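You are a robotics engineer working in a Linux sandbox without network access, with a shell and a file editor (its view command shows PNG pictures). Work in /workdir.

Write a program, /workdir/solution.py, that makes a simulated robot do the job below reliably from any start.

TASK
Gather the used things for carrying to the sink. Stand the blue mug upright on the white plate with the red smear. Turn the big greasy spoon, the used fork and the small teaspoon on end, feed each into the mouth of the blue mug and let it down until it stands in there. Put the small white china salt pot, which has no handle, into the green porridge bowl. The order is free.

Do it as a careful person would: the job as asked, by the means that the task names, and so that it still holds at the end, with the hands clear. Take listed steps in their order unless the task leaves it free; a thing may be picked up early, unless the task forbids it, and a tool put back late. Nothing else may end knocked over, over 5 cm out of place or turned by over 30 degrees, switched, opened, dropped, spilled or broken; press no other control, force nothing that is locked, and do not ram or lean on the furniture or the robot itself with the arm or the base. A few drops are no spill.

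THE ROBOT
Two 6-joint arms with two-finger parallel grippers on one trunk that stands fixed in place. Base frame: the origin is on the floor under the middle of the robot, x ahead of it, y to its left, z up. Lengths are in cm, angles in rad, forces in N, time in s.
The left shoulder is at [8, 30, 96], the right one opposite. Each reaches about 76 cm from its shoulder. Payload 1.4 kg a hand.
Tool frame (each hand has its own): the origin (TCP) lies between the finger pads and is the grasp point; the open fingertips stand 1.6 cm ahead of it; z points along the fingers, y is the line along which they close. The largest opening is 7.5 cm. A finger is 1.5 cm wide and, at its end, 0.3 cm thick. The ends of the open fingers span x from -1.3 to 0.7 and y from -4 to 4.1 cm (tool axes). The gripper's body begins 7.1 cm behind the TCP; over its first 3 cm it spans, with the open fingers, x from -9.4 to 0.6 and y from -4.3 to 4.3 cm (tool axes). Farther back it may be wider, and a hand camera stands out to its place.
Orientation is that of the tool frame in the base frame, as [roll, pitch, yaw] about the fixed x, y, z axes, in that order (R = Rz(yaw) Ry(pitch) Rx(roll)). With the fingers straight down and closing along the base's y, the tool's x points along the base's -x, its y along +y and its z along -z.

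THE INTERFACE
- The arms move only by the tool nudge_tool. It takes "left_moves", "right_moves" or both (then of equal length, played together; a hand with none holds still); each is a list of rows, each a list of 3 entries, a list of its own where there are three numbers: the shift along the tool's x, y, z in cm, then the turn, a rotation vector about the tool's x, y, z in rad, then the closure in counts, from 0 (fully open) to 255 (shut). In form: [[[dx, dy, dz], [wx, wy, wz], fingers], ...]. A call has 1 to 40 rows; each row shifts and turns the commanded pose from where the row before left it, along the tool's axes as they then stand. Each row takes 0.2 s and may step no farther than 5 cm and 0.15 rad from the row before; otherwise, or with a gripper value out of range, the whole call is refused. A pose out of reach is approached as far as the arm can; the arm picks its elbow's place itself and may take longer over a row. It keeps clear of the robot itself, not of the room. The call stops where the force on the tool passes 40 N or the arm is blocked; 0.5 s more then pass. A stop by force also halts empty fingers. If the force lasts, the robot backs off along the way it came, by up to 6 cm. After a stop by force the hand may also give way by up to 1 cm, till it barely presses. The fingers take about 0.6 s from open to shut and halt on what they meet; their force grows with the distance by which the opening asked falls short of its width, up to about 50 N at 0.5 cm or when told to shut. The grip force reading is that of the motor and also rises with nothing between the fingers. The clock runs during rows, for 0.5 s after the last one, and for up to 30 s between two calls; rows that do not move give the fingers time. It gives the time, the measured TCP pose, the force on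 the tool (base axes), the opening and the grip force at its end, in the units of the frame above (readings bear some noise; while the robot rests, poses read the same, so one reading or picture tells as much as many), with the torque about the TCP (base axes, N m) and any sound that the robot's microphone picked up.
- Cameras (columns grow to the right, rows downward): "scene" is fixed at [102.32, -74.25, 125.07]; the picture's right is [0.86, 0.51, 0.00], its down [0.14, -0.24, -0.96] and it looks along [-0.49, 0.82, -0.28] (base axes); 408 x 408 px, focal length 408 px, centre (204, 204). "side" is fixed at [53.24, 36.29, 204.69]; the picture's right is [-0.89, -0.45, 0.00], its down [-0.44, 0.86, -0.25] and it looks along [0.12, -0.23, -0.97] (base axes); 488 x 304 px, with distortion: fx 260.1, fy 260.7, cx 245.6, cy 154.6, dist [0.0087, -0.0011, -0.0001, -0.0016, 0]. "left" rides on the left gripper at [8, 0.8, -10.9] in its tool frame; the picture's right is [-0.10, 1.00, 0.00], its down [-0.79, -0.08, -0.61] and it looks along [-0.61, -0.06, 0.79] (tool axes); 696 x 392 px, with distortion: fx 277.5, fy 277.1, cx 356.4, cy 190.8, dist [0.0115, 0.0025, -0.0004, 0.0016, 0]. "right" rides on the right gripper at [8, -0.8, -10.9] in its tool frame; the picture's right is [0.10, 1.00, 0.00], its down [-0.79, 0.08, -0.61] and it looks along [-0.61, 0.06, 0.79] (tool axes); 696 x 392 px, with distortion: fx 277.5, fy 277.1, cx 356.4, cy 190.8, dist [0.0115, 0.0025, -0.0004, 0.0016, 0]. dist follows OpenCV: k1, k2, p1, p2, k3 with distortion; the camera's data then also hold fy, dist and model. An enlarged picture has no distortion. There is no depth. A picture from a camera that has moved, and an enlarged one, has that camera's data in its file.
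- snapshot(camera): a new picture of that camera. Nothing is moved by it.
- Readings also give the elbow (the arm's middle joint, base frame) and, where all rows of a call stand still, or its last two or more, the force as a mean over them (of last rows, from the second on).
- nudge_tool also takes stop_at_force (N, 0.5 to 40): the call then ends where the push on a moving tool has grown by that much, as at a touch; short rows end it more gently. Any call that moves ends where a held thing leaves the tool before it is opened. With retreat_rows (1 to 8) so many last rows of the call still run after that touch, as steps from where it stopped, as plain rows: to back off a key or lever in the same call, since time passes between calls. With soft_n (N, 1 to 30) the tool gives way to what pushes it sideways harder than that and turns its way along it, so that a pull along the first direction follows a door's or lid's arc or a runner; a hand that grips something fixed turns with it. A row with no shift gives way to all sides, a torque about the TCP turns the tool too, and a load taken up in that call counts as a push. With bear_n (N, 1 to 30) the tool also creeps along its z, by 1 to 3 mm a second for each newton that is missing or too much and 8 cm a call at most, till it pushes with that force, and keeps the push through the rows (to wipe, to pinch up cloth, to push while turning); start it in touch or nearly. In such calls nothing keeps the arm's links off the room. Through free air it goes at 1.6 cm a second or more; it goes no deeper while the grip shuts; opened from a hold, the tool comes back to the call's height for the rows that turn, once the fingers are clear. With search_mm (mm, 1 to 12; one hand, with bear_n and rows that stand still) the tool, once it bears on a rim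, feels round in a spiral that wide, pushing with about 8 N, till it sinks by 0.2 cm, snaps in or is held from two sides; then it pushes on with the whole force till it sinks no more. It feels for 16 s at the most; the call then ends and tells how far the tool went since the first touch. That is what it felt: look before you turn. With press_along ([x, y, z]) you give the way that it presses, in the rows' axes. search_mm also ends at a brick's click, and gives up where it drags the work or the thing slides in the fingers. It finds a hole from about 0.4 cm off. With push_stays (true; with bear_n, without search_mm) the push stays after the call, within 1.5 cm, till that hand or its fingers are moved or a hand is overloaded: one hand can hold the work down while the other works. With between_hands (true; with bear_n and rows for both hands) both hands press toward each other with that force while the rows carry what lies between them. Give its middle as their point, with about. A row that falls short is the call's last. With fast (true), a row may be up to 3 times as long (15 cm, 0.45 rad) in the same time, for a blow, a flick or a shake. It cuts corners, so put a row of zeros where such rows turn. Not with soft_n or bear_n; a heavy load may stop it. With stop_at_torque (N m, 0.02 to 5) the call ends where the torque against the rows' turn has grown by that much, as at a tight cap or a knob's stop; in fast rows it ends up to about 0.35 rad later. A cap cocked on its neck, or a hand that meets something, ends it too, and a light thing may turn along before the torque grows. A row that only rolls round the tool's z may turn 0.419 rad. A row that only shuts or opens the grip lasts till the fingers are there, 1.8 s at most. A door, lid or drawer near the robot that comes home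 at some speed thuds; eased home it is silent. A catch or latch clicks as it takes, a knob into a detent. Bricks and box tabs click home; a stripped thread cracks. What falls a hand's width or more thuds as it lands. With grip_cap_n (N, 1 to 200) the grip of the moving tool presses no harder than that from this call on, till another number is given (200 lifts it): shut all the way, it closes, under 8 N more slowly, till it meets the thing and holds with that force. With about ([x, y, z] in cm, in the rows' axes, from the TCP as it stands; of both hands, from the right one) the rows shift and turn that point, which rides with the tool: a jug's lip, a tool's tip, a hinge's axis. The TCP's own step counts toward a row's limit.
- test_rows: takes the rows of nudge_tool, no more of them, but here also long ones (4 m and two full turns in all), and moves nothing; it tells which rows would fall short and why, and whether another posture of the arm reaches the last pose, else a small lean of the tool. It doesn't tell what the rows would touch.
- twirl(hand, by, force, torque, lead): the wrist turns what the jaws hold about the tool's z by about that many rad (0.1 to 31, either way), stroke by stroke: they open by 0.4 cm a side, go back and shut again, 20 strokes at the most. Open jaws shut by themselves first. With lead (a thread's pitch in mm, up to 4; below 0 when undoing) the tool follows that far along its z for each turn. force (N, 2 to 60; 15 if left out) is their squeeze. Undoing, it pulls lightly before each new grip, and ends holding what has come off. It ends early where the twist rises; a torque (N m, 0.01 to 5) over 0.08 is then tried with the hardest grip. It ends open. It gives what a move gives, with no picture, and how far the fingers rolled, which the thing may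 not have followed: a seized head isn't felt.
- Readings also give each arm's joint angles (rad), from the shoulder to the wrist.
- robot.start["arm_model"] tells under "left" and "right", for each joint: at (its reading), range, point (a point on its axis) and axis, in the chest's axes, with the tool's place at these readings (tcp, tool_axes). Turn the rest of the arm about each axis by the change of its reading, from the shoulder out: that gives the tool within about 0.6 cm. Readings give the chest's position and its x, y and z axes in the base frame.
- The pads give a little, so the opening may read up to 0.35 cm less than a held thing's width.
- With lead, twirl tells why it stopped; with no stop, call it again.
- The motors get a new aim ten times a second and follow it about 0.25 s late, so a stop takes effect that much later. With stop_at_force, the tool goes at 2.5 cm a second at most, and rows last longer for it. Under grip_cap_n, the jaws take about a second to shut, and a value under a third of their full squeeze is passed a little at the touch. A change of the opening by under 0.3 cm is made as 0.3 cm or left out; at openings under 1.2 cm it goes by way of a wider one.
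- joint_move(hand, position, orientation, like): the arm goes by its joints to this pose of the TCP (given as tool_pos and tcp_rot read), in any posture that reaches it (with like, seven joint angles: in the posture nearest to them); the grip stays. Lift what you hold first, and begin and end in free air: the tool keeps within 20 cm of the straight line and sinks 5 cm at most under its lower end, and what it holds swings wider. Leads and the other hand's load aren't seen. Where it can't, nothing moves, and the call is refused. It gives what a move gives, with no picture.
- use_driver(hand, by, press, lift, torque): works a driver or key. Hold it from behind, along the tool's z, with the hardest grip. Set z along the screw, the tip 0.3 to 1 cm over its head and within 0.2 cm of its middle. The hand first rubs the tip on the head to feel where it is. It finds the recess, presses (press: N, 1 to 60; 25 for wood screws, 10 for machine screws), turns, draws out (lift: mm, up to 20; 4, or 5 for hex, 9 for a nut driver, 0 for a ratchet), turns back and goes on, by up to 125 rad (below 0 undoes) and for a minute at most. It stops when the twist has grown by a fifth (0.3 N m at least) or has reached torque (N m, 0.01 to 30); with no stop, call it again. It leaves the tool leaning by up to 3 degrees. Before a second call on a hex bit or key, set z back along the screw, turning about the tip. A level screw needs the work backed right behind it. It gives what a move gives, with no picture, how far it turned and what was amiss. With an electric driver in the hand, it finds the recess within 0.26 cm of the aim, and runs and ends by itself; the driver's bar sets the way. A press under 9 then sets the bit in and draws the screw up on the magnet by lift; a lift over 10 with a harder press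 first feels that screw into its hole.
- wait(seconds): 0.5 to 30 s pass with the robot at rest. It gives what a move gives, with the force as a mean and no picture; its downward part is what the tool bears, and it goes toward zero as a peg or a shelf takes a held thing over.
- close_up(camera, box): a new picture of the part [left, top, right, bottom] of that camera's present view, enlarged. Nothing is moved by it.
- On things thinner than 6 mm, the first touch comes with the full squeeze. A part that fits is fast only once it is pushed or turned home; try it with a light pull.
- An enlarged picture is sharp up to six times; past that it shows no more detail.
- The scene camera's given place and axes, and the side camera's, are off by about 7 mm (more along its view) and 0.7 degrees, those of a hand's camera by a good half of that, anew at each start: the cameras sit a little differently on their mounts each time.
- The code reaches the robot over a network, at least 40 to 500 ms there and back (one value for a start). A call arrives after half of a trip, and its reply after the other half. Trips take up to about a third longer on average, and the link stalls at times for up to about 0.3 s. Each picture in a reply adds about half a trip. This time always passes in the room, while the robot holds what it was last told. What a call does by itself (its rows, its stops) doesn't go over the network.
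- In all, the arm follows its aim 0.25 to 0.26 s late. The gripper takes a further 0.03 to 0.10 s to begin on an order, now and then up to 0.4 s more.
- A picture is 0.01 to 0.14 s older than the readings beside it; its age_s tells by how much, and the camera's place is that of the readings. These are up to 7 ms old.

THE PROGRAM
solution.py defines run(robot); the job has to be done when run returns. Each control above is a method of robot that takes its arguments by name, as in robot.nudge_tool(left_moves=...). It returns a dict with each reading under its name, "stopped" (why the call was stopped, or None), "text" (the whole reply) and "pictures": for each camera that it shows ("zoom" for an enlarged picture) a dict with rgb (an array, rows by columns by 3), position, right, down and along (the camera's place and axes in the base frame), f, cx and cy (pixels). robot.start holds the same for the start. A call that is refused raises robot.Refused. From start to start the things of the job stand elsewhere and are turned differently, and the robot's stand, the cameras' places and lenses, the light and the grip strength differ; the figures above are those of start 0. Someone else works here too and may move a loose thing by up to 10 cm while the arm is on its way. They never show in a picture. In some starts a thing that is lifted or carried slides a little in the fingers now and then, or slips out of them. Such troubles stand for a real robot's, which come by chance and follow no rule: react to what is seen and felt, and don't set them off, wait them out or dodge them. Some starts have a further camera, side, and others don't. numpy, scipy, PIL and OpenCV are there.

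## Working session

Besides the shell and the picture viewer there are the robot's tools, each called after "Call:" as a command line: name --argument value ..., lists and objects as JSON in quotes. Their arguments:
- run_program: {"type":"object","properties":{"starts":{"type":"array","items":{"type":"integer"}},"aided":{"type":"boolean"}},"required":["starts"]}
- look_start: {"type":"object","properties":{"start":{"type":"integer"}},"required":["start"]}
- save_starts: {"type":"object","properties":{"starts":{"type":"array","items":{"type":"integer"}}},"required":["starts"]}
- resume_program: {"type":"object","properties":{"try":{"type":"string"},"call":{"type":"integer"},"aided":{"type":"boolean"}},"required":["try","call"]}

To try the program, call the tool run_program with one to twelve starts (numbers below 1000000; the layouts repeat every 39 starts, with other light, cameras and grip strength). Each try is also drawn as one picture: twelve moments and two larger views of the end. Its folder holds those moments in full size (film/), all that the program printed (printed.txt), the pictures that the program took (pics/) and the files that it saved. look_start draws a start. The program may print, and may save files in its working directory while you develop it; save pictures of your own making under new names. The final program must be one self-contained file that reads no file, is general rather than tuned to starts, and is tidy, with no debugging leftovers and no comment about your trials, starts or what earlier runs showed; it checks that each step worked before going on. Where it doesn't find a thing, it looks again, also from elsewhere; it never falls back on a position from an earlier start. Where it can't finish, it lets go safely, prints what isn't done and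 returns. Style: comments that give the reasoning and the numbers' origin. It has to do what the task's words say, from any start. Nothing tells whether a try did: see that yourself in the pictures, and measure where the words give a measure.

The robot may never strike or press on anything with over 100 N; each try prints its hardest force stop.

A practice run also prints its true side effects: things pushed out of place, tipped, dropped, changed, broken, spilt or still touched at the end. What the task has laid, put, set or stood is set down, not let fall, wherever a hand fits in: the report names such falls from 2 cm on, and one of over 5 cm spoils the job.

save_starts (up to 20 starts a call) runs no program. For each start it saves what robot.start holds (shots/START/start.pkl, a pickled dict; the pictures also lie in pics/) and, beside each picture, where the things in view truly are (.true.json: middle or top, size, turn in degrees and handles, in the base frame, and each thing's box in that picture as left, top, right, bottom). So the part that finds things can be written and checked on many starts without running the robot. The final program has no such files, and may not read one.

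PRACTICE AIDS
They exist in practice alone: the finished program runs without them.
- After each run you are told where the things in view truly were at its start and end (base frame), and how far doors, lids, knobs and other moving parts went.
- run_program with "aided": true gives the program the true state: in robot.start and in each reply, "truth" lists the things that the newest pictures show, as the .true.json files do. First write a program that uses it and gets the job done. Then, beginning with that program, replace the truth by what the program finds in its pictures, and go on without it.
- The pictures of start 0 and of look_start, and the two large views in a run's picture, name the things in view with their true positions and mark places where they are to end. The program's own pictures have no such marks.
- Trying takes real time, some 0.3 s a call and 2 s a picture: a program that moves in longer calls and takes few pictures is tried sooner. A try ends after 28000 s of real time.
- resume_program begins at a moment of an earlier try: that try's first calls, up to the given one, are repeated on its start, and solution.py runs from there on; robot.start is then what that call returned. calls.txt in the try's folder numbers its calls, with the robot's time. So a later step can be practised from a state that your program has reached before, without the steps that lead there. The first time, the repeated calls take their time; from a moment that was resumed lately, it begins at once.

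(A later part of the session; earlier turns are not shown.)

```bash
cd /workdir; cat parts/70_holds.py parts/80_job.py
```

```text
# --------------------------------------------------------------------------------------------
# Ways to hold the things
#
# `tools` maps points of the unit cube to tool poses and their costs; `heading` is the bearing
# of the thing from the arm. The jaws come at `opening`, and have the thing if they halt within
# `widths`. `slack` is how far it may have shifted and turned in them, in the tool's axes.
# --------------------------------------------------------------------------------------------

class Hold:
    @staticmethod
    def seats(thing, grasp, gap):
        """The frame in which the thing may have slipped, and the likely ways for it to sit."""
        return Pose(), [grasp]

    @classmethod
    def spare(cls, tools, distance):
        """The room between the open hand and whatever a function gives the distance from."""
        balls = carry_balls(tools, hand_balls(cls.opening))
        return (distance(balls[..., :3]) - balls[..., 3]).min(-1)


class RimHold(Hold):
    """The mug is wider than the jaws open, so they pinch its wall, to the left or the right."""

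    opening, widths, lift = 3.2, (0.15, 1.9), 3.8
    slack = [0.8, 0.5, 0.8, 0.15, 0.2, 0.15]

    @staticmethod
    def tools(thing, pose, heading, ground, u):
        yaw, tilt, side = heading + span(u[:, 0], -1.3, 1.3), span(u[:, 1], 0.3, 1.22), np.sign(u[:, 2] - 0.5)
        # The flat inner pad spans a chord of 3.9 cm. The flatter the hand, the less deep it dips.
        front, slope = 1.9 - 1.45 * tilt, np.tan(tilt + 0.095)
        depth = np.minimum(2.3, (3.9 - front) / slope)
        corner = vec((depth * slope - front) / 2, 3.4 * side, thing.height - depth)
        tools = standing(pose.p, pose.p[..., 2], yaw) * placed(pointing(0, tilt), [0.47, 0, 1.57], corner)
        from_handle = np.abs(wrap(yaw + side * np.pi / 2 - pose.yaw))
        return tools, (np.maximum(tilt - 0.6, 0) / 0.5) ** 2 + barrier((from_handle - 0.7) / 0.15)

    @staticmethod
    def way_out(tools):
        return 4.0 * UP


class EarHold(Hold):
    """A pinch on the mug's handle: enough to draw a far mug nearer."""

    opening, widths, lift = 3.2, (0.4, 2.7), 0.5

    @classmethod
    def tools(cls, thing, pose, heading, ground, u):
        k = (u[:, 0] * 5.99).astype(int) + 1  # The handle's upper half.
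        R = pointing(heading - pose.yaw + span(u[:, 1], -0.9, 0.9), span(u[:, 2], 0.6, 1.55))
        tools = placed(R @ rot(2, span(u[:, 3], -1.6, 1.6)), [-0.3, 0, 0.5], thing.bar[k])
        askew = (tools.R[..., 1] * (thing.bar[k + 1] - thing.bar[k - 1])).sum(-1) / 2
        return pose * tools, (askew / 0.3) ** 2 + barrier(cls.spare(tools, thing.distance) / 0.3)

    @staticmethod
    def way_out(tools):
        return -4.0 * tools.R[..., 2]


class FlankHold(EarHold):
    """For a far mug with its handle turned away: the fingertips meet its wall 1.6 cm short of
    its middle, where it is just narrow enough for them."""

    opening, widths = FULL_GAP, (5.3, 7.42)

    @classmethod
    def tools(cls, thing, pose, heading, ground, u):
        tools = placed(pointing(0, span(u[:, 1], 0.9, 1.4)), [-0.2, 0, 1.68], vec(-1.6, 0, span(u[:, 2], 5, 8.6)))
        tools = Pose(R=rot(2, heading - pose.yaw + span(u[:, 0], -0.6, 0.6))) * tools
        spare = cls.spare(tools, lambda points: ball_distance(points, thing.balls[-len(thing.bar):]))
        return pose * tools, 0.5 + barrier(spare / 0.5)


class BellyHold(Hold):
    """The pot just fits between the jaws, with 0.2 cm a side to spare at its belly.

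    The lower they take it, the farther it can slide before it is lost; the higher, the flatter
    the hand can lie, and the farther it reaches. It is too round for a turn to show or matter.
    """

    opening, widths, lift = FULL_GAP, (4.8, 7.35), 3.0
    slack = [1.0, 0.3, 1.0, 0.02, 0.1, 0.02]

    @staticmethod
    def tools(thing, pose, heading, ground, u):
        yaw, tilt, height = heading + span(u[:, 0], -1.3, 1.3), span(u[:, 1], 0, 1.4), span(u[:, 2], 4.9, 6.8)
        tools = standing(pose.p, pose.p[..., 2], yaw) * placed(pointing(0, tilt), [-0.1, 0, 0.9], vec(0, 0, height))
        return tools, 1.5 * u[:, 2] ** 2 + 0.2 * tilt

    @staticmethod
    def way_out(tools):
        return 2.0 * UP - 4.0 * tools.R[..., 2]


class HandleHold(Hold):
    """Cutlery is taken across its handle, with the fingertips down on what it lies on."""

    opening, widths, lift = 2.8, (0.1, 1.8), 4.0
    slack = [1.6, 0.3, 0.6, 0.15, 0.3, 0.06]
    TIPS = np.array([[x, y, z] for x, z in ((0.47, 1.57), (-0.2, 1.68), (-0.9, 1.23)) for y in (-1.5, 1.5)])

    @classmethod
    def tools(cls, thing, pose, heading, ground, u):
        point = pose(thing.point(span(u[:, :1], -0.75, 0.1) * thing.size))[:, 0]
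        pitch, roll = span(u[:, 1], -0.9, 0.9), span(u[:, 2], -0.5, 0.5)
        R = rot(2, pose.yaw) @ rot(0, roll) @ pointing(np.pi * (u[:, 3] > 0.5), pitch)
        floor = ground(point[:, None] + R[:, None, :, 1] * [[-1.8], [0], [1.8]]).max(-1)
        # The handle comes to lie between the pads, as far above their ends as above the floor.
        height, lowest = point[:, 2] - floor, (R[:, 2] @ cls.TIPS.T).min(-1)
        tools = placed(R, vec(-0.2, 0, (height + lowest + 0.2 * R[:, 2, 0]) / R[:, 2, 2]), point)
        # Jaws that lean sideways must still reach below the handle with the higher finger.
        bite = np.minimum(height, 1.7) - 1.5 * np.abs(np.sin(roll))
        cost = barrier(bite / 0.25) + (pitch / 0.9) ** 2 + np.maximum(height - 2.5, 0) ** 2
        # From a roll of about 0.3 rad on, they tip the handle over. And the head is too wide for them.
        head = thing.balls[thing.balls[:, 0] > 0.35 * thing.size][::3]
        cost += (roll / 0.22) ** 2 + barrier(cls.spare(pose.inv() * tools, lambda at: ball_distance(at, head)) / 0.3)
        # Over the plate the plan stops short, and touch does the rest.
        return tools.shifted(np.outer(floor > COUNTER, 0.9 * UP)), cost + 0.7 * (floor > COUNTER)

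    @staticmethod
    def way_out(tools):
        return 1.5 * UP - 3.0 * tools.R[..., 2]

    @staticmethod
    def seats(thing, grasp, gap):
        """A gap as small as the handle's thickness means that it has tipped over, either way."""
        x = grasp.inv()(np.array([[-0.3, 0, 0.8]]))[0, 0]
        rise = (thing.point(x + 1) - thing.point(x - 1))[2] / 2
        grip = Pose(thing.point(x), rot(1, -np.arctan(rise)))
        held = grasp * grip
        frame = Pose(held.p * [1, 0, 1], rot(1, -np.arctan2(held.R[2, 0], held.R[0, 0])))
        if gap > thing.THICKNESS + 0.05:
            return frame, [grasp.shifted(frame.p - held.p)]
        return frame, [frame * Pose(R=rot(0, way * np.pi / 2)) * grip.inv() for way in (1, -1)]


HOLDS = {MUG: RimHold, POT: BellyHold, TEASPOON: HandleHold, FORK: HandleHold, SPOON: HandleHold}


# --------------------------------------------------------------------------------------------
# Planning the grasps
# --------------------------------------------------------------------------------------------

WORKABLE = 9.0  # Plans that cost more than this have a joint or a clearance at its limit.


class Planner(Workplace):
    """A plan is a point of the unit cube. Its stops are the places that the hand passes:
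    each has tool poses, an opening, and the thing's poses if that needs room too."""

    def strain(self, arm, thing, cost, stops):
        """Adds the cost of joints near their limits and of tight room to that of some plans.

        Room is costly to test, so that only the likelier plans are.
        """
        room = self.room(arm, without=thing, partner_at=[PARKED])
        solved = [arm.ik(tools) for tools, _, _ in stops]
        cost = cost + barrier(np.min([margin for _, margin in solved], 0) / 0.04)
        likely = np.argsort(cost + 2 * RANDOM.random(len(cost)))[:250]
        hand, load = np.full((2, len(likely)), np.inf)
        for (q, _), (_, gap, poses) in zip(solved, stops):
            hand = np.minimum(hand, self.hand_room(arm, room, q[likely], gap, TIP_COUNT))
            if poses is not None:
                load = np.minimum(load, room.clearance(carry_balls(poses[likely], thing.balls), len(thing.balls)))
        total = cost + 1000
        total[likely] = cost[likely] + barrier(hand / 0.5) + barrier(load / 0.4)
        return total

    def picking(self, arm, thing, hold, pose, u):
        """Tool poses for taking a thing up, their costs, and the stops on the way."""
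        tools, cost = hold.tools(thing, pose, bearing(pose.p - arm.base), self.ground, u)
        ways = (0, hold.way_out(tools), hold.lift * UP)
        return tools, cost, [(tools.shifted(way), hold.opening, None) for way in ways]

    @staticmethod
    def lowering(hold, grasps, goals, ways):
        """The stops on the way to some goals, and on the way out."""
        tools = goals * grasps.inv()
        stops = [(tools.shifted(way), hold.opening, None) for way in (0, hold.way_out(tools))]
        return stops + [(tools.shifted(way), hold.widths[0] + 1, goals.shifted(way)) for way in ways]

    def homing(self, thing, hold, grasps, u):
        """Poses for a thing in its home and 3 cm over its rim, their costs, and the stops on the way."""
        home = HOMES[thing]
        floor, rise = self.poses[home].p + home.floor * UP, (home.height - home.floor + 3) * UP
        off = vec(*span(u[:, :2], -1, 1).T, 0)
        if thing in VESSELS:
            # Leaning a little, or off the middle, brings a far home within reach. The bowl's
            # bottom is flat for 0.9 cm around the pot's foot, and then rises by one in two.
            room, slope, lean = (1.5, 0, 0.08) if thing is MUG else (2.5, 0.5, 0.26)
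            leans, off = Pose.of(vec(0, 0, 0, *span(u[:, 2:4], -lean, lean).T, 0)), room * off
            raised = 0.8 * thing.radius * np.sin(leans.tilt) + slope * np.maximum(norm(off) - 0.9, 0)
            goals = (leans * standing([0, 0], 0, span(u[:, 4], -4, 4))).shifted(floor + off + vec(0, 0, raised))
            cost = (norm(off) / 1.6) ** 2 + (leans.tilt / lean) ** 2
            ways = [UP + share * (rise - UP + 0.8 * off) for share in (0, 0.4, 0.7, 1)]
        else:
            # Head down, or its weight would lever a long piece out over the rim. All lean away
            # from the robot, and each stands nearer than the last, so that they nest.
            swerve, lean = span(u[:, 2], -1.0, 1.0), span(u[:, 3], 0.1, 0.45)
            away = rot(2, bearing(floor) + swerve)
            foot = off * [1.2, 1.5, 0] - [0.3 + 0.9 * len(self.in_mug), 0, 0]
            goals = placed(away @ rot(1, lean + np.pi / 2) @ rot(0, span(u[:, 4], -4, 4)),
                           thing.point(thing.size), floor + (away @ foot[..., None])[..., 0])
            cost = swerve ** 2 + ((lean - 0.25) / 0.25) ** 2 + 0.7 * off[:, 0] ** 2
            ways = [1.6 * UP, 4 * UP, 7.5 * UP, rise]
        return goals, goals.shifted(ways[-1]), cost, self.lowering(hold, grasps, goals, ways)

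    def direct_cost(self, arm, thing, pose, u):
        """The cost of taking a thing up and straight to its home; a plan has nine numbers."""
        tools, pick_cost, pick_stops = self.picking(arm, thing, HOLDS[thing], pose, u[:, :4])
        home_cost, home_stops = self.homing(thing, HOLDS[thing], tools.inv() * pose, u[:, 4:])[2:]
        return self.strain(arm, thing, pick_cost + home_cost, pick_stops + home_stops)

    def plan_grasp(self, thing):
        """Arm and tool pose that lead straight home, or else any that take the thing up, or None."""
        pose, hold, plans = self.poses[thing], HOLDS[thing], []
        for arm in self.arms:
            cost, u = optimise(lambda u: self.strain(arm, thing, *self.picking(arm, thing, hold, pose, u)[1:]), 4)
            if cost < WORKABLE:
                plans.append((cost + 6, arm, u))  # Putting down and taking anew is worth 6.
                cost, u = optimise(lambda u: self.direct_cost(arm, thing, pose, u), 9)
                plans += [(cost, arm, u[:4])] * bool(cost < WORKABLE)
        if not plans:
            return None
        _, arm, u = min(plans, key=lambda plan: plan[0])
        return arm, self.picking(arm, thing, hold, pose, u[None])[0][0]

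    def plan_draw(self):
        """Arm, hold, tool pose and the slide that bring the mug within 66 cm, in easy reach."""
        pose = self.poses[MUG]

        def drawing(arm, hold, u):
            tools, cost, stops = self.picking(arm, MUG, hold, pose, u[:, :4])
            slides = rot(2, bearing(arm.base - pose.p) + span(u[:, 4], -1.2, 1.2))[..., 0] * span(u[:, 5:], 4, 14)
            cost = cost + np.maximum(norm((pose.p + slides - arm.base)[:, :2]) - 66, 0) / 2 + norm(slides) / 20
            ways = [-share * slides for share in (0, 0.25, 0.5, 0.75)]
            stops += self.lowering(hold, tools.inv() * pose, pose.shifted(slides), ways)
            return self.strain(arm, MUG, cost, stops), tools, slides

        plans = [(*optimise(lambda u: drawing(arm, hold, u)[0], 6), arm, hold)
                 for arm in self.arms for hold in (EarHold, FlankHold)]
        cost, u, arm, hold = min(plans, key=lambda plan: plan[0])
        if cost > 1.5 * WORKABLE:
            raise Setback(f"no hand gets at the {MUG.name}")
        _, tools, slides = drawing(arm, hold, u[None])
        return arm, hold, tools[0], slides[0]

    def plan_slide(self, arm, thing, pose):
        """The shortest level move after which a thing can be lifted: it may lie under the plate's rim."""
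        slides = vec(*grid(np.arange(-4, 4.1, 0.5), np.arange(-4, 4.1, 0.5)), 0)
        balls = carry_balls(pose.shifted(slides[:, None] + np.arange(1.3, 3.5, 0.5)[:, None] * UP), thing.balls)
        room = self.room(arm, near=100, partner_at=[PARKED])
        clearance = room.clearance(balls, len(thing.balls)).min(-1)
        reachable = arm.ik(arm.pose.shifted(slides))[1] > 0
        return slides[(norm(slides) + 10 * np.maximum(0.9 - clearance, 0) - 20 * reachable).argmin()]

    def plan_homing(self, arm, guess=None):
        """Cost, plan, and the poses in and over its home, for a load as it is held."""

        def homing(u):
            return self.homing(arm.load, arm.hold, arm.grasp, u)

        cost, u = optimise(lambda u: self.strain(arm, arm.load, *homing(u)[2:]), 5, guess)
        goals, aboves = homing(u[None])[:2]
        return cost, u, goals[0], aboves[0]

    def plan_rest(self, arm):
        """A pose on bare worktop for a load, from which one of the hands can take it home."""
        thing, here = arm.load, (arm.pose * arm.grasp).p
        cells = np.ones(MAP.shape[:2], bool)
        cells[tuple(map_cell(self.stone).astype(int).T[::-1])] = False
        unknown = (ndimage.distance_transform_edt(cells) / MAP_SCALE).astype(np.float32)

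        def resting(u, taker):
            rests = standing(here[:2] + span(u[:, :2], -30, 30), COUNTER, span(u[:, 2], -4, 4))
            if not taker:  # Held askew, a thing may have to be put down askew.
                roll = np.pi if thing in CUTLERY else 0.3
                rests = rests * Pose(R=rot(1, span(u[:, 3], -0.3, 0.3)) @ rot(0, span(u[:, 4], -roll, roll)))
                rests = rests.shifted(vec(0, 0, COUNTER - rests(thing.hull)[..., 2].min(-1)))
            under = rests(thing.hull[::5])
            # Spots that were matched lie about 1.5 cm apart wherever the stone is bare.
            cost = np.maximum(sample(unknown, map_cell(under)) - 1.5, 0).mean(1) + rests.p[:, 2] - COUNTER
            cost += np.maximum(self.off_stone(under).max(1) + 2, 0) + norm(rests.p - here) / 60 + rests.tilt
            cost = self.strain(arm, thing, cost, self.lowering(arm.hold, arm.grasp, rests, (0, 4 * UP)))
            if taker:
                likely, unlikely = np.split(np.argsort(cost), [250])
                cost[likely] += self.direct_cost(taker, thing, rests[likely], u[likely, 3:])
                cost[unlikely] += 1000
            return cost, rests

        plans = [(*optimise(lambda u: resting(u, taker)[0], 12), taker) for taker in self.arms]
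        cost, u, taker = min(plans, key=lambda plan: plan[0])
        if cost > 2 * WORKABLE:
            (cost, u), taker = optimise(lambda u: resting(u, None)[0], 5), None
        if cost > 2 * WORKABLE:
            raise Setback(f"there is no place to put the {thing.name} down")
        return resting(u[None], taker)[1][0]
```

```bash
cd /workdir; cat parts/90_run.py; cat parts/40_things.py
```

```text
# --------------------------------------------------------------------------------------------
# The job
# --------------------------------------------------------------------------------------------

TRIES = 9  # For each thing. Putting it down to take it anew counts as one.


class Job(Planner):
    def is_home(self, thing):
        if thing in CUTLERY:
            return thing in self.in_mug
        known, home = self.known(), HOMES[thing]
        # Up to 3.3 cm from the middle, the mug is on the plate's flat and the pot in the bowl.
        return thing in known and home in known and norm((known[thing].p - known[home].p)[:2]) < 3.3

    def take_hold(self, arm, thing, hold, tool):
        """Closes in on a thing and shuts the jaws on it.

        It may have been moved meanwhile, so there is a look from a safe height, and a last one
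        from 4 cm off.
        """
        planned = self.poses[thing]
        before = arm.ik(tool.shifted(hold.way_out(tool)))[0]
        arm.open_to(hold.opening)
        rising = self.rising(arm, before)
        self.watch(arm, [rising[-1], before], planned(thing.hull))
        if len(rising) > 2:
            self.travel(arm, rising[-1])
            self.confirm(thing, self.glance(planned(thing.hull)))
        self.travel(arm, before)
        arm.settle(tool.shifted(hold.way_out(tool)), 0.5)
        seen = self.confirm(thing, self.glance(planned(thing.hull), arm))
        tool = tool.shifted(seen.p - planned.p) if thing in VESSELS else self.poses[thing] * planned.inv() * tool
        arm.settle(tool.shifted(hold.way_out(tool)), 0.25)
        arm.hold = hold
        self.missing.add(thing)  # From here on a mishap may shift it.
        if thing in VESSELS:
            arm.move(tool)
            arm.open_to(0)
        else:
            arm.move(tool.shifted(1.2 * UP))
            arm.touch_down(2, 1.8, then=[1.8, 1.8, 1.8, 0, 0, 0, 0])
        if not arm.grips():
            raise Setback(f"the {thing.name} is not between the jaws")
        arm.load, arm.grasp = thing, arm.pose.inv() * seen
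        self.missing.discard(thing)
        del self.poses[thing]

    def pick_up(self, arm, thing, tool):
        self.take_hold(arm, thing, HOLDS[thing], tool)
        tool = arm.pose
        slide = self.plan_slide(arm, thing, tool * arm.grasp) if thing in CUTLERY else np.zeros(3)
        if slide.any():
            arm.move(tool.shifted(slide + 0.3 * UP), 0.3)
        arm.move(tool.shifted(slide + arm.hold.lift * UP), 0.4)  # The load makes the arm sag by over 1 cm.
        self.measure_load(arm, self.glance((arm.pose * arm.grasp)(thing.hull), arm))

    def draw_mug_nearer(self):
        arm, hold, tool, slide = self.plan_draw()
        self.take_hold(arm, MUG, hold, tool)
        # The load makes the arm sag by more than this lift, so the mug keeps to the worktop.
        arm.glide(arm.pose.shifted(slide + hold.lift * UP), 0.7)
        arm.touch_down(2, 0.5)
        self.release(arm, COUNTER)
        self.confirm(MUG, self.glance(self.poses[MUG](MUG.hull), arm))

    def measure_load(self, arm, views):
        """Finds how the load sits in the jaws; it may have slid or turned in them."""
        thing, tool, fits = arm.load, arm.pose, []
        if not arm.grips():
            raise Setback(f"the {thing.name} is no longer between the jaws")
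        frame, guesses = arm.hold.seats(thing, arm.grasp, arm.gap)
        for guess in guesses:
            for widen in (1, 2.5):
                for view in views:
                    view.locate()
                pose, score = track(thing, tool * guess, views, widen * np.array(arm.hold.slack), tool * frame)
                fits.append((score - 0.02 * (widen - 1), pose, [view.pose for view in views]))
                if score > CLEAR + 0.05:
                    break
        score, pose, places = max(fits, key=lambda fit: fit[0])
        for view, place in zip(views, places):
            view.pose = place
        if score > SURE:
            arm.grasp = tool.inv() * pose
        elif thing in CUTLERY:  # China cannot have moved far while the jaws' gap is right.
            raise Setback(f"the {thing.name} cannot be made out in the hand")

    def lower(self, arm, goal, feel, short):
        """Lowers the load, the last `feel` cm by touch. It may come to bear up to `short` too high."""
        thing, above = arm.load, arm.pose
        arm.move(goal.shifted(feel * UP) * arm.grasp.inv(), 0.25)
        for force in (3, 4) if thing is MUG else (1, 2):  # The mug weighs about 3 N.
            arm.touch_down(force, feel)
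            feel = (arm.pose * arm.grasp).p[2] - goal.p[2]
            if feel < 0.5:
                break
        if feel > short:  # It bears on something else, unless it has slid down in the jaws.
            self.measure_load(arm, self.glance(goal(thing.hull), arm))
            if (arm.pose * arm.grasp).p[2] - goal.p[2] > short:
                arm.glide(above)
                raise Setback(f"the {thing.name} does not go down far enough")

    def release(self, arm, height):
        """Lets go of the load, and notes it as standing there at a height."""
        thing, pose, arm.load = arm.load, arm.pose * arm.grasp, None
        self.poses[thing] = standing(pose.p, height, pose.yaw)
        self.missing.add(thing)
        arm.let_go()

    def lay_aside(self, arm):
        thing, goal = arm.load, self.plan_rest(arm)
        above = goal.shifted(4 * UP)
        self.watch(arm, [arm.ik(above * arm.grasp.inv())[0]], goal(thing.hull))
        self.carry(arm, above)
        self.lower(arm, goal, 2.5, 2.5)
        self.release(arm, COUNTER)
        self.confirm(thing, self.glance(goal(thing.hull), arm))

    def put_in(self, arm):
        """Takes the load over its home, measures both there, and lets it down."""
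        thing, home = arm.load, HOMES[arm.load]
        cost, plan, goal, above = self.plan_homing(arm)
        for look in range(4):
            if cost > 1.4 * WORKABLE:  # With some grace, as each look changes the cost a little.
                return self.lay_aside(arm)
            if look and norm(above(thing.hull) - (arm.pose * arm.grasp)(thing.hull)).max() < 1.5:
                break
            scene = np.vstack([self.poses[home](home.hull), above(thing.hull)])
            if look == 0:
                self.watch(arm, [arm.ik(pose * arm.grasp.inv())[0] for pose in (goal, above)], scene)
            self.carry(arm, above)
            arm.settle(above * arm.grasp.inv(), 0.4)
            views = self.glance(scene, arm)
            self.measure_load(arm, views)
            self.confirm(home, views)
            cost, plan, goal, above = self.plan_homing(arm, plan)
        else:
            raise Setback(f"the {thing.name} does not stay put in the hand")
        arm.settle(above * arm.grasp.inv(), 0.25)
        # A piece's head may come to bear on the heads of those that are in already.
        self.lower(arm, goal, *((2.0, 1.5) if thing in VESSELS else (7.0, 3.5)))
        self.release(arm, self.poses[home].p[2] + home.floor)
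        after = self.glance(np.vstack([self.poses[home](home.hull), goal(thing.hull)]), arm)
        if thing in VESSELS:
            self.confirm(thing, after)
        else:
            self.confirm(MUG, after)
            self.find_in_mug(thing, *([view for view in group if view.source is not arm] for group in (after, views)))

    def bring(self, thing, misses):
        """One try at bringing a thing home, or at least nearer to that."""
        arm = next((arm for arm in self.arms if arm.load), None)
        if arm and misses >= 2:
            return self.lay_aside(arm)
        for each in (HOMES[thing], thing):
            if each in self.missing:
                self.seek(each)
        if self.is_home(thing):
            return
        if arm is None:
            grasp = self.plan_grasp(thing)
            if grasp is None and thing is MUG:
                return self.draw_mug_nearer()
            if grasp is None:
                self.missing.add(thing)  # It may have been seen wrongly.
                raise Setback(f"no hand gets at the {thing.name}")
            arm, tool = grasp
            self.pick_up(arm, thing, tool)
        self.put_in(arm)

    def recover(self):
        """After a setback: notes a load that has slipped out, and frees a hand that has none."""
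        for arm in self.arms:
            if arm.load:
                arm.open_to(0)
                if not arm.grips() or arm.hold is not HOLDS[arm.load]:
                    self.release(arm, COUNTER)
            elif arm.hold:
                arm.let_go()

    def finish(self):
        """Empties the hands and takes them clear, then looks whether the china is still in place."""
        for arm in self.arms:
            if arm.load and not self.attempt(self.lay_aside, arm) and arm.load:
                self.attempt(arm.touch_down, 2, 10)  # The last resort: down onto whatever is below.
                self.attempt(self.release, arm, COUNTER)
            self.attempt(self.withdraw, arm)
        for thing in (POT, MUG):
            if self.is_home(thing):
                views = self.glance(np.vstack([self.poses[each](each.hull) for each in (thing, HOMES[thing])]))
                self.attempt(self.confirm, thing, views)

    def attempt(self, step, *arguments):
        try:
            step(*arguments)
            return True
        except Setback as setback:
            print(f"Setback: {setback}.")
        try:
            self.recover()
        except Setback as setback:
            print(f"Setback: {setback}.")
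        return False

    def work(self):
        tries, misses = dict.fromkeys(HOMES, TRIES), 0

        def to_do():
            return [thing for thing in HOMES if tries[thing] > 0 and not self.is_home(thing)]

        while to_do():
            thing = next((arm.load for arm in self.arms if arm.load), to_do()[0])
            tries[thing] -= 1
            misses = 0 if self.attempt(self.bring, thing, misses) else misses + 1
            if not any(arm.load for arm in self.arms):
                misses = 0
            if not to_do() or tries[thing] <= 0:
                self.finish()


def run(robot):
    job = Job(robot)
    if job.attempt(job.survey) or job.attempt(job.survey):
        job.work()
    for thing, home in HOMES.items():
        if not job.is_home(thing):
            print(f"Not done: the {thing.name} has not been put {'on' if home is PLATE else 'into'} the {home.name}.")


# --------------------------------------------------------------------------------------------
# The things, and finding them
# --------------------------------------------------------------------------------------------

class Vessel:
    """A round piece of china. Its origin is under its middle; a handle points along x."""

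    def __init__(self, name, profile, wall, floor, colour, handle=False):
        self.name, self.profile, self.colour = name, np.array(profile, float), colour
        self.wall, self.floor = wall, floor
        self.radius, self.size = self.profile[:, 0].max(), self.profile.max()
        self.lip, self.height = self.profile[-1]
        self.hull = np.vstack([circle(r, z, 16) for r, z in profile])
        self.skin = np.vstack([circle(r, z, 48) for r, z in profile])
        self.bar = np.zeros((0, 3))
        if handle:
            self.bar = subdivide([[4.5, 0, 8.1], [5.9, 0, 7.7], [7.0, 0, 6.2], [7.2, 0, 4.8],
                                  [6.8, 0, 3.2], [5.7, 0, 2.0], [4.5, 0, 1.6]], 1.0)
        rings = np.vstack([circle(r - 0.8, max(z, 0.8), 12)[1:] for r, z in profile[::2]]
                          + [circle(self.lip - 0.8, self.height - 0.8, 12)[1:], self.bar])
        self.balls = np.c_[rings, np.full(len(rings), 0.8)]
        # Distances from the china, tabled by radius and height in steps of 0.1 cm.
        shell = subdivide([[0, floor], [np.interp(floor, *self.profile.T[::-1]), floor]], 0.05)
        shell = np.vstack([shell, subdivide(profile, 0.05), subdivide(self.profile - [wall, 0], 0.05)])
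        table = np.ones((200, 300), bool)
        table[(shell[:, 1] * 10).round().astype(int) + 50, (shell[:, 0] * 10).round().astype(int)] = False
        self.table = ndimage.distance_transform_edt(table) / 10

    def distance(self, points):
        rows, columns = (points[..., 2] * 10 + 50.5).astype(int), (norm(points[..., :2]) * 10 + 0.5).astype(int)
        distance = self.table[np.clip(rows, 0, 199), np.minimum(columns, 299)]
        if len(self.bar):
            distance = np.minimum(distance, ball_distance(points, self.balls[-len(self.bar):]))
        return distance

    def crossed_by(self, lines):
        """Whether lines of closely spaced points pass through the wall."""
        z = lines[..., 2]
        inside = norm(lines[..., :2]) < np.interp(z, *self.profile.T[::-1])
        return ((inside[:, 1:] != inside[:, :-1]) & (z[:, 1:] < self.height) & (z[:, 1:] > 0)).any(1)

    def outline(self, eye):
        """Silhouette and rim as seen from a point. All of the china is convex."""
        lip = circle(self.lip, self.height - 0.1)
        if not self.wall:  # A plate's foot is hidden in its shadow.
            return segments(lip)
        towards, eye = rot(2, bearing(eye)), vec(norm(eye[:2]), 0, eye[2])
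        rays = (self.skin - eye) @ rot(1, np.arctan2(-eye[0], self.height / 2 - eye[2]))
        corners = cv2.convexHull((100 * rays[:, :2] / rays[:, 2:]).astype(np.float32), returnPoints=False)[:, 0]
        lines = [subdivide(self.skin[np.r_[corners, corners[0]]], 0.6)]
        if eye[2] > self.height + 0.1 * eye[0]:  # Seen from above, the near lip stands out too.
            inner = circle(self.lip - self.wall, self.height - 0.05)
            lines += [inner[:9], inner[28:]] + [lip[:8], lip[29:]] * (self.colour != "white")
        return segments(*lines) @ towards.T

    def colour_marks(self):
        """Rings of points, the way they face (outward, upward), a colour, and if it is wanted."""
        around = (circle(self.radius + 1.5, 0, 8), (0.6, 0.8), self.colour, False)
        if not self.wall:
            return [(circle(0.85 * self.lip, self.height - 0.3, 8), (0, 1), "white", True),
                    (circle(1.8, self.floor, 4), (0, 1), "red", True), around]
        marks = [(circle(self.lip - self.wall - 0.1, self.height - 0.7, 8), (-0.95, 0.3), "white", True)]
        for z in (0.4 * self.height, 0.75 * self.height):
            low, r, high = np.interp([z - 0.5, z, z + 0.5], *self.profile.T[::-1])
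            marks.append((circle(r, z, 8), (1, low - high), self.colour, True))
        return marks + [around]


class Cutlery:
    """A spoon or fork lying on its back. Its origin is under its middle, its head along x."""

    THICKNESS = 0.24

    def __init__(self, name, profile, scale=1.0, tines=0.0):
        # The profile gives, from the handle's end on: distance, half the width, height.
        profile = np.array(profile) * scale
        self.name, self.length = name, profile[-1, 0]
        self.size = self.length / 2
        self.profile = profile - [self.size, 0, 0]
        edge = subdivide(self.profile, 0.6 * scale)
        self.edges = segments(edge, edge[::-1] * [1, -1, 1], np.array([edge[0] * [1, -1, 1], edge[0]]))
        if tines:
            tine = edge[edge[:, 0] > self.size - tines]
            self.edges = np.vstack([self.edges] + [segments(tine * [1, y, 1]) for y in (0.33, -0.33)])
        self.hull = np.vstack([edge, edge * [1, -1, 1]])
        edge = subdivide(self.profile, 0.9)
        centres = np.vstack([edge, edge * [1, -1, 1], edge[edge[:, 1] > 0.8] * [1, 0, 1]])
        self.balls = np.c_[centres, np.full(len(centres), 0.15)]

    def distance(self, points):
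        return ball_distance(points, self.balls)

    def point(self, x):
        return vec(x, 0, np.interp(x, self.profile[:, 0], self.profile[:, 2]))

    def lying(self, place, yaw, flipped, ground):
        """Its pose on uneven ground, to within 0.5 cm. It bears on its handle's end and its head."""
        pose = standing(place, 0, yaw)
        low, high = ground(pose(self.point(np.array([-0.75, 0.6]) * self.size))) + flipped * np.array([0.6, 1.8])
        slope = (high - low) / (1.35 * self.size)
        return pose * Pose((low + 0.75 * self.size * slope) * UP, rot(1, -np.arctan(slope)) @ rot(0, np.pi * flipped))

    def stood(self, u):
        """Poses in the mug, for points of the unit cube: head on its floor, handle in its mouth."""
        foot = vec(*span(u[:, :2], -2.4, 2.4).T, MUG.floor)
        down = foot - vec(*span(u[:, 2:4], -3.4, 3.4).T, MUG.height)
        R = rot(2, bearing(down)) @ rot(1, np.arctan2(-down[:, 2], norm(down[:, :2])))
        return placed(R @ rot(0, span(u[:, 4], -4, 4)), [self.size, 0, 0.8], foot)

    def outline(self, eye):
        """The near edge shows its lower side, the far edge its upper one."""
        near = np.tanh(self.edges[..., 1:2] * eye[1])
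        return self.edges - near * np.sign(eye[2]) * self.THICKNESS / 2 * UP


class Fingers:
    """The edges of each open finger that its own camera sees: the pad's two, and the back's."""

    size = 4.0
    EDGES = ([[0.47, 3.78, 1.57], [-0.2, 3.78, 1.68], [-0.9, 3.77, 1.23], [-2.37, 3.74, -0.97], [-3.6, 3.75, -2.85]],
             [[0.51, 3.75, 1.35], [0.93, 3.75, -3.22], [1.18, 3.75, -5.89]],
             [[0.6, 4.01, 1.43], [0.6, 4.52, -1.3], [0.8, 5.33, -3.72], [1.0, 5.85, -5.56]])

    def outline(self, eye):
        return segments(*[subdivide(line, 0.2) * [1, side, 1] for line in self.EDGES for side in (1, -1)])


# Profiles give radius and height; `floor` is the height of the bottom inside.
MUG_PROFILE = [[3.3, 0], [3.75, 0.3], [3.88, 1.0], [3.88, 5.0], [3.88, 9.2], [3.85, 9.5]]
MUG = Vessel("blue mug", MUG_PROFILE, 0.38, 0.7, "blue", handle=True)
COFFEE = Vessel("yellow mug", MUG_PROFILE, 0.38, 0.7, "yellow", handle=True)
PLATE = Vessel("plate", [[6.0, 0], [9.92, 2.0]], 0, 0.7, "white")
BOWL = Vessel("green bowl", [[3.5, 0], [5.0, 1.2], [6.3, 2.8], [7.1, 4.6], [7.45, 6.8]], 0.35, 0.8, "green")
POT = Vessel("salt pot", [[2.0, 0], [2.7, 0.3], [3.05, 0.9], [3.4, 2.6], [3.57, 4.0], [3.3, 5.5],
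                          [2.65, 7.4]], 0.3, 0.5, "white")
SPOON_PROFILE = [[0, 0.25, 0.3], [0.3, 0.52, 0.27], [0.8, 0.62, 0.24], [2.2, 0.61, 0.2], [4.5, 0.56, 0.5],
                 [8.0, 0.42, 1.1], [11.5, 0.28, 1.65], [12.4, 0.33, 1.6], [12.9, 0.85, 1.45],
                 [13.6, 1.45, 1.35], [14.5, 1.83, 1.3], [15.6, 1.97, 1.3], [16.8, 1.8, 1.3],
                 [17.9, 1.3, 1.3], [18.6, 0.7, 1.3], [18.9, 0, 1.3]]
SPOON = Cutlery("big spoon", SPOON_PROFILE)
TEASPOON = Cutlery("teaspoon", SPOON_PROFILE, scale=14.0 / 18.9)
FORK = Cutlery("fork", [[0, 0.2, 0.3], [0.3, 0.48, 0.27], [0.8, 0.56, 0.24], [2.3, 0.55, 0.2],
                        [4.5, 0.5, 0.4], [8.0, 0.38, 0.9], [11.3, 0.25, 1.35], [12.0, 0.45, 1.25],
                        [13.0, 1.0, 0.95], [14.2, 1.25, 0.45], [15.3, 1.22, 0.2], [16.5, 1.18, 0.45],
                        [18.0, 1.1, 1.2], [19.5, 1.05, 2.1]], tines=5.0)
VESSELS, CUTLERY = (PLATE, MUG, BOWL, POT, COFFEE), (TEASPOON, FORK, SPOON)


def colour_score(thing, places, views):
    """The share of a vessel's marks that have the right colour, were it at each of the places."""
    marks = thing.colour_marks()
    right, weight = np.zeros((2, len(marks), len(places)))
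    for view in views:
        tints = {name: tint(view.rgb, name).astype(np.float32) for name in {m[2] for m in marks}}
        near, free = np.flatnonzero(view.may_show(places, thing.size)), view.free
        for k, (ring, (out, up), name, wanted) in enumerate(marks):
            normals = out * ring[1:] * [1, 1, 0] / ring[0, 0] + up * UP
            points = places[near, None] + ring[1:]
            sight, uv = view.pose.p - points, view.project(points)
            facing = np.maximum((sight * normals).sum(-1) / norm(sight) - 0.1, 0) * sample(free, uv)
            has = sample(tints[name], uv)
            right[k, near] += (facing * (has if wanted else 1 - has)).sum(-1)
            weight[k, near] += facing.sum(-1)
    # Marks that are out of sight count as doubtful. One kind that is wrong spoils the whole.
    return np.exp(np.log((right + 0.15) / (weight + 0.5)).mean(0))


def handle_yaw(thing, pose, views):
    """The turn at which a mug's handle has its colour. Over the mug's own body it tells nothing."""
    yaws = np.radians(np.arange(0, 360, 4))
    bars = standing(pose.p, pose.p[2], yaws)(thing.bar)
    votes = np.zeros(len(yaws))
    for view in views:
        body = np.zeros_like(view.free)
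        corners = view.project(pose(thing.hull))
        if corners.min() > -1e4:
            cv2.fillConvexPoly(body, cv2.convexHull(corners.round().astype(np.int32)), 1)
            vote = (2 * tint(view.rgb, thing.colour) - 1.0) * view.free * (1 - body)
            votes += sample(vote.astype(np.float32), view.project(bars)).sum(-1)
    return yaws[ndimage.gaussian_filter1d(votes, 1.5, mode="wrap").argmax()]


def find_vessel(thing, views, places):
    """Colour names the likely places; the outline picks among them. Gives pose and score."""
    colours = colour_score(thing, places, views)
    best, best_score = Pose(places[colours.argmax()]), 0.0
    for _ in range(25):
        k = colours.argmax()
        if colours[k] < 0.3 or best_score > 0.55 * colours[k] ** 0.5:  # No outline scores more.
            break
        colours[norm(places - places[k]) < 3.5] = 0
        pose, score = fit_outline(thing, Pose(places[k]), views, [2.2, 2.2, 0, 0, 0, 0], finest=0.2)
        score *= colour_score(thing, pose.p[None], views)[0] ** 0.5
        if score > best_score:
            best, best_score = pose, score
    best = fit_outline(thing, best, views, [0.6, 0.6, 0, 0, 0, 0])[0]
    if len(thing.bar):
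        best = standing(best.p, best.p[2], handle_yaw(thing, best, views))
    return best, presence(thing, best, views) * colour_score(thing, best.p[None], views)[0] ** 0.5


def ground_edges(views):
    """The views' edges, laid on the map at the height of a handle."""
    total, weight = np.zeros(MAP.shape[:2], np.complex64), np.zeros(MAP.shape[:2], np.float32)
    coarse = MAP[::4, ::4] + 0.8 * UP
    for view in views:
        # Steep, close views count most: the pieces are not flat, and their edges are fine.
        steepness = (view.pose.p[2] - COUNTER) / norm(coarse - view.pose.p)
        trust = view.sees(coarse) * steepness ** 3 * np.minimum(view.scale(coarse) / 9, 1) ** 2
        trust = cv2.resize(trust.astype(np.float32), MAP.shape[1::-1])
        field = view.field(0)
        rows, columns = np.nonzero(norm(field) * view.free > 0.15)
        strength = field[rows, columns, 0] + 1j * field[rows, columns, 1]
        way = np.exp(0.5j * np.angle(strength))
        spots = view.on_level(vec(columns, rows), COUNTER + 0.8)
        steps = view.on_level(vec(columns + way.real, rows + way.imag), COUNTER + 0.8) - spots
        cells = map_cell(spots).round().astype(int)
        inside = ((cells >= 0) & (cells < MAP.shape[1::-1])).all(1)
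        drawn = np.zeros_like(total)
        np.add.at(drawn, (cells[inside, 1], cells[inside, 0]),
                  (np.abs(strength) * np.minimum(norm(steps), 0.3) * np.exp(2j * bearing(steps)))[inside])
        total += trust * drawn
        weight += trust
    return total / np.maximum(weight, 0.3)


def cutlery_candidates(thing, edges, allowed, count=8):
    """The places and turns at which a piece's outline fits the map of edges best."""
    rows, columns = (np.flatnonzero(allowed.any(axis)) for axis in (1, 0))
    window = np.s_[max(rows[0] - 60, 0):rows[-1] + 60, max(columns[0] - 60, 0):columns[-1] + 60]
    shape = [fft.next_fast_len(n) for n in edges[window].shape]
    smooth = ndimage.gaussian_filter(edges[window], 1.0)
    spectrum = fft.fft2(smooth / (np.abs(smooth) + 0.1), shape)  # Faint edges count nearly in full.
    # A line that runs on past the ends is the worktop's front or a joint, and counts against.
    beyond = segments(*[subdivide([[way * (thing.size + 1), y, 0], [way * (thing.size + 5), y, 0]], 0.5)
                        for way in (1, -1) for y in (0.3, -0.3)])
    weights = np.r_[np.ones(len(thing.edges)), np.full(len(beyond), -0.7 * len(thing.edges) / len(beyond))]
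    best, turn = np.zeros((2, *shape))
    for yaw in np.radians(np.arange(0, 180, 3)):
        pieces = np.vstack([thing.edges, beyond]) @ rot(2, yaw).T
        cells = (pieces.mean(1) * MAP_SCALE).round().astype(int)
        template = np.zeros(shape, np.complex64)
        np.add.at(template, (cells[:, 0], cells[:, 1]), weights * np.exp(-2j * bearing(pieces[:, 1] - pieces[:, 0])))
        # Mirroring the template through its middle turns the piece end for end.
        for angle, kernel in ((yaw + np.pi, fft.fft2(template)), (yaw, fft.fft2(template.conj()).conj())):
            response = fft.ifft2(spectrum * kernel).real
            turn[response > best] = angle
            best = np.maximum(best, response)
    places = MAP[window]
    best = best[:places.shape[0], :places.shape[1]] * allowed[window]
    found = []
    for _ in range(count):
        cell = np.unravel_index(best.argmax(), best.shape)
        found.append(standing(places[cell], COUNTER, turn[cell]))
        best[norm(places - places[cell]) < 2.5] = 0
    return found


def likeness(thing, pose, views):
    """Like presence, but both sides of head and handle have to show, which no plain edge achieves."""
    total, share = np.zeros((2, 4))
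    for outline, support, weight in best_supports(thing, pose, views):
        x, y, _ = outline.mean(1).T
        part = 2 * (x > 0.28 * thing.size) + (y > 0)
        total += weight * np.bincount(part, support, 4) / len(part)
        share += weight * np.bincount(part, minlength=4) / len(part)
    return np.exp(np.log(np.maximum(total / np.maximum(share, 0.05), 0.02)).mean())


def overlap(thing, pose, other, other_pose):
    """Whether a piece of cutlery and another thing would be in the same place."""
    return np.mean(other.distance((other_pose.inv() * pose)(thing.hull)) < 0.7) > 0.3


def find_cutlery(things, views, allowed, taken, ground=None):
    """Pose and score of each piece that is found. Each spot goes to the piece that fits best.

    With `ground` given, a piece may also have fallen onto the plate, or landed face down.
    """
    edges = ground_edges(views)
    fits, found, taken = [], {}, {other: pose for other, pose in taken.items() if not (ground and other is PLATE)}
    for thing in things:
        for guess in cutlery_candidates(thing, edges, allowed):
            for yaw in guess.yaw + np.array([0, np.pi]):  # The flat map does not tell head from handle.
                starts = [standing(guess.p, COUNTER, yaw)]
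                starts += [thing.lying(guess.p, yaw, flipped, ground) for flipped in (0, 1) if ground]
                for start in starts:
                    pose = fit_outline(thing, start, views, [1.6, 0.6, 0, 0, 0, 0.06], finest=0.15)[0]
                    fits.append((thing, pose, likeness(thing, pose, views)))
    for thing, pose, _ in sorted(fits, key=lambda fit: -fit[2]):
        if thing not in found and not any(overlap(thing, pose, *other) for other in taken.items()):
            free = ground is not None
            pose = fit_outline(thing, pose, views, [0.4, 0.4, 0.7 * free, 0.3 * free, 0.08 * free, 0.03])[0]
            taken[thing], found[thing] = pose, (pose, likeness(thing, pose, views))
    return found
```

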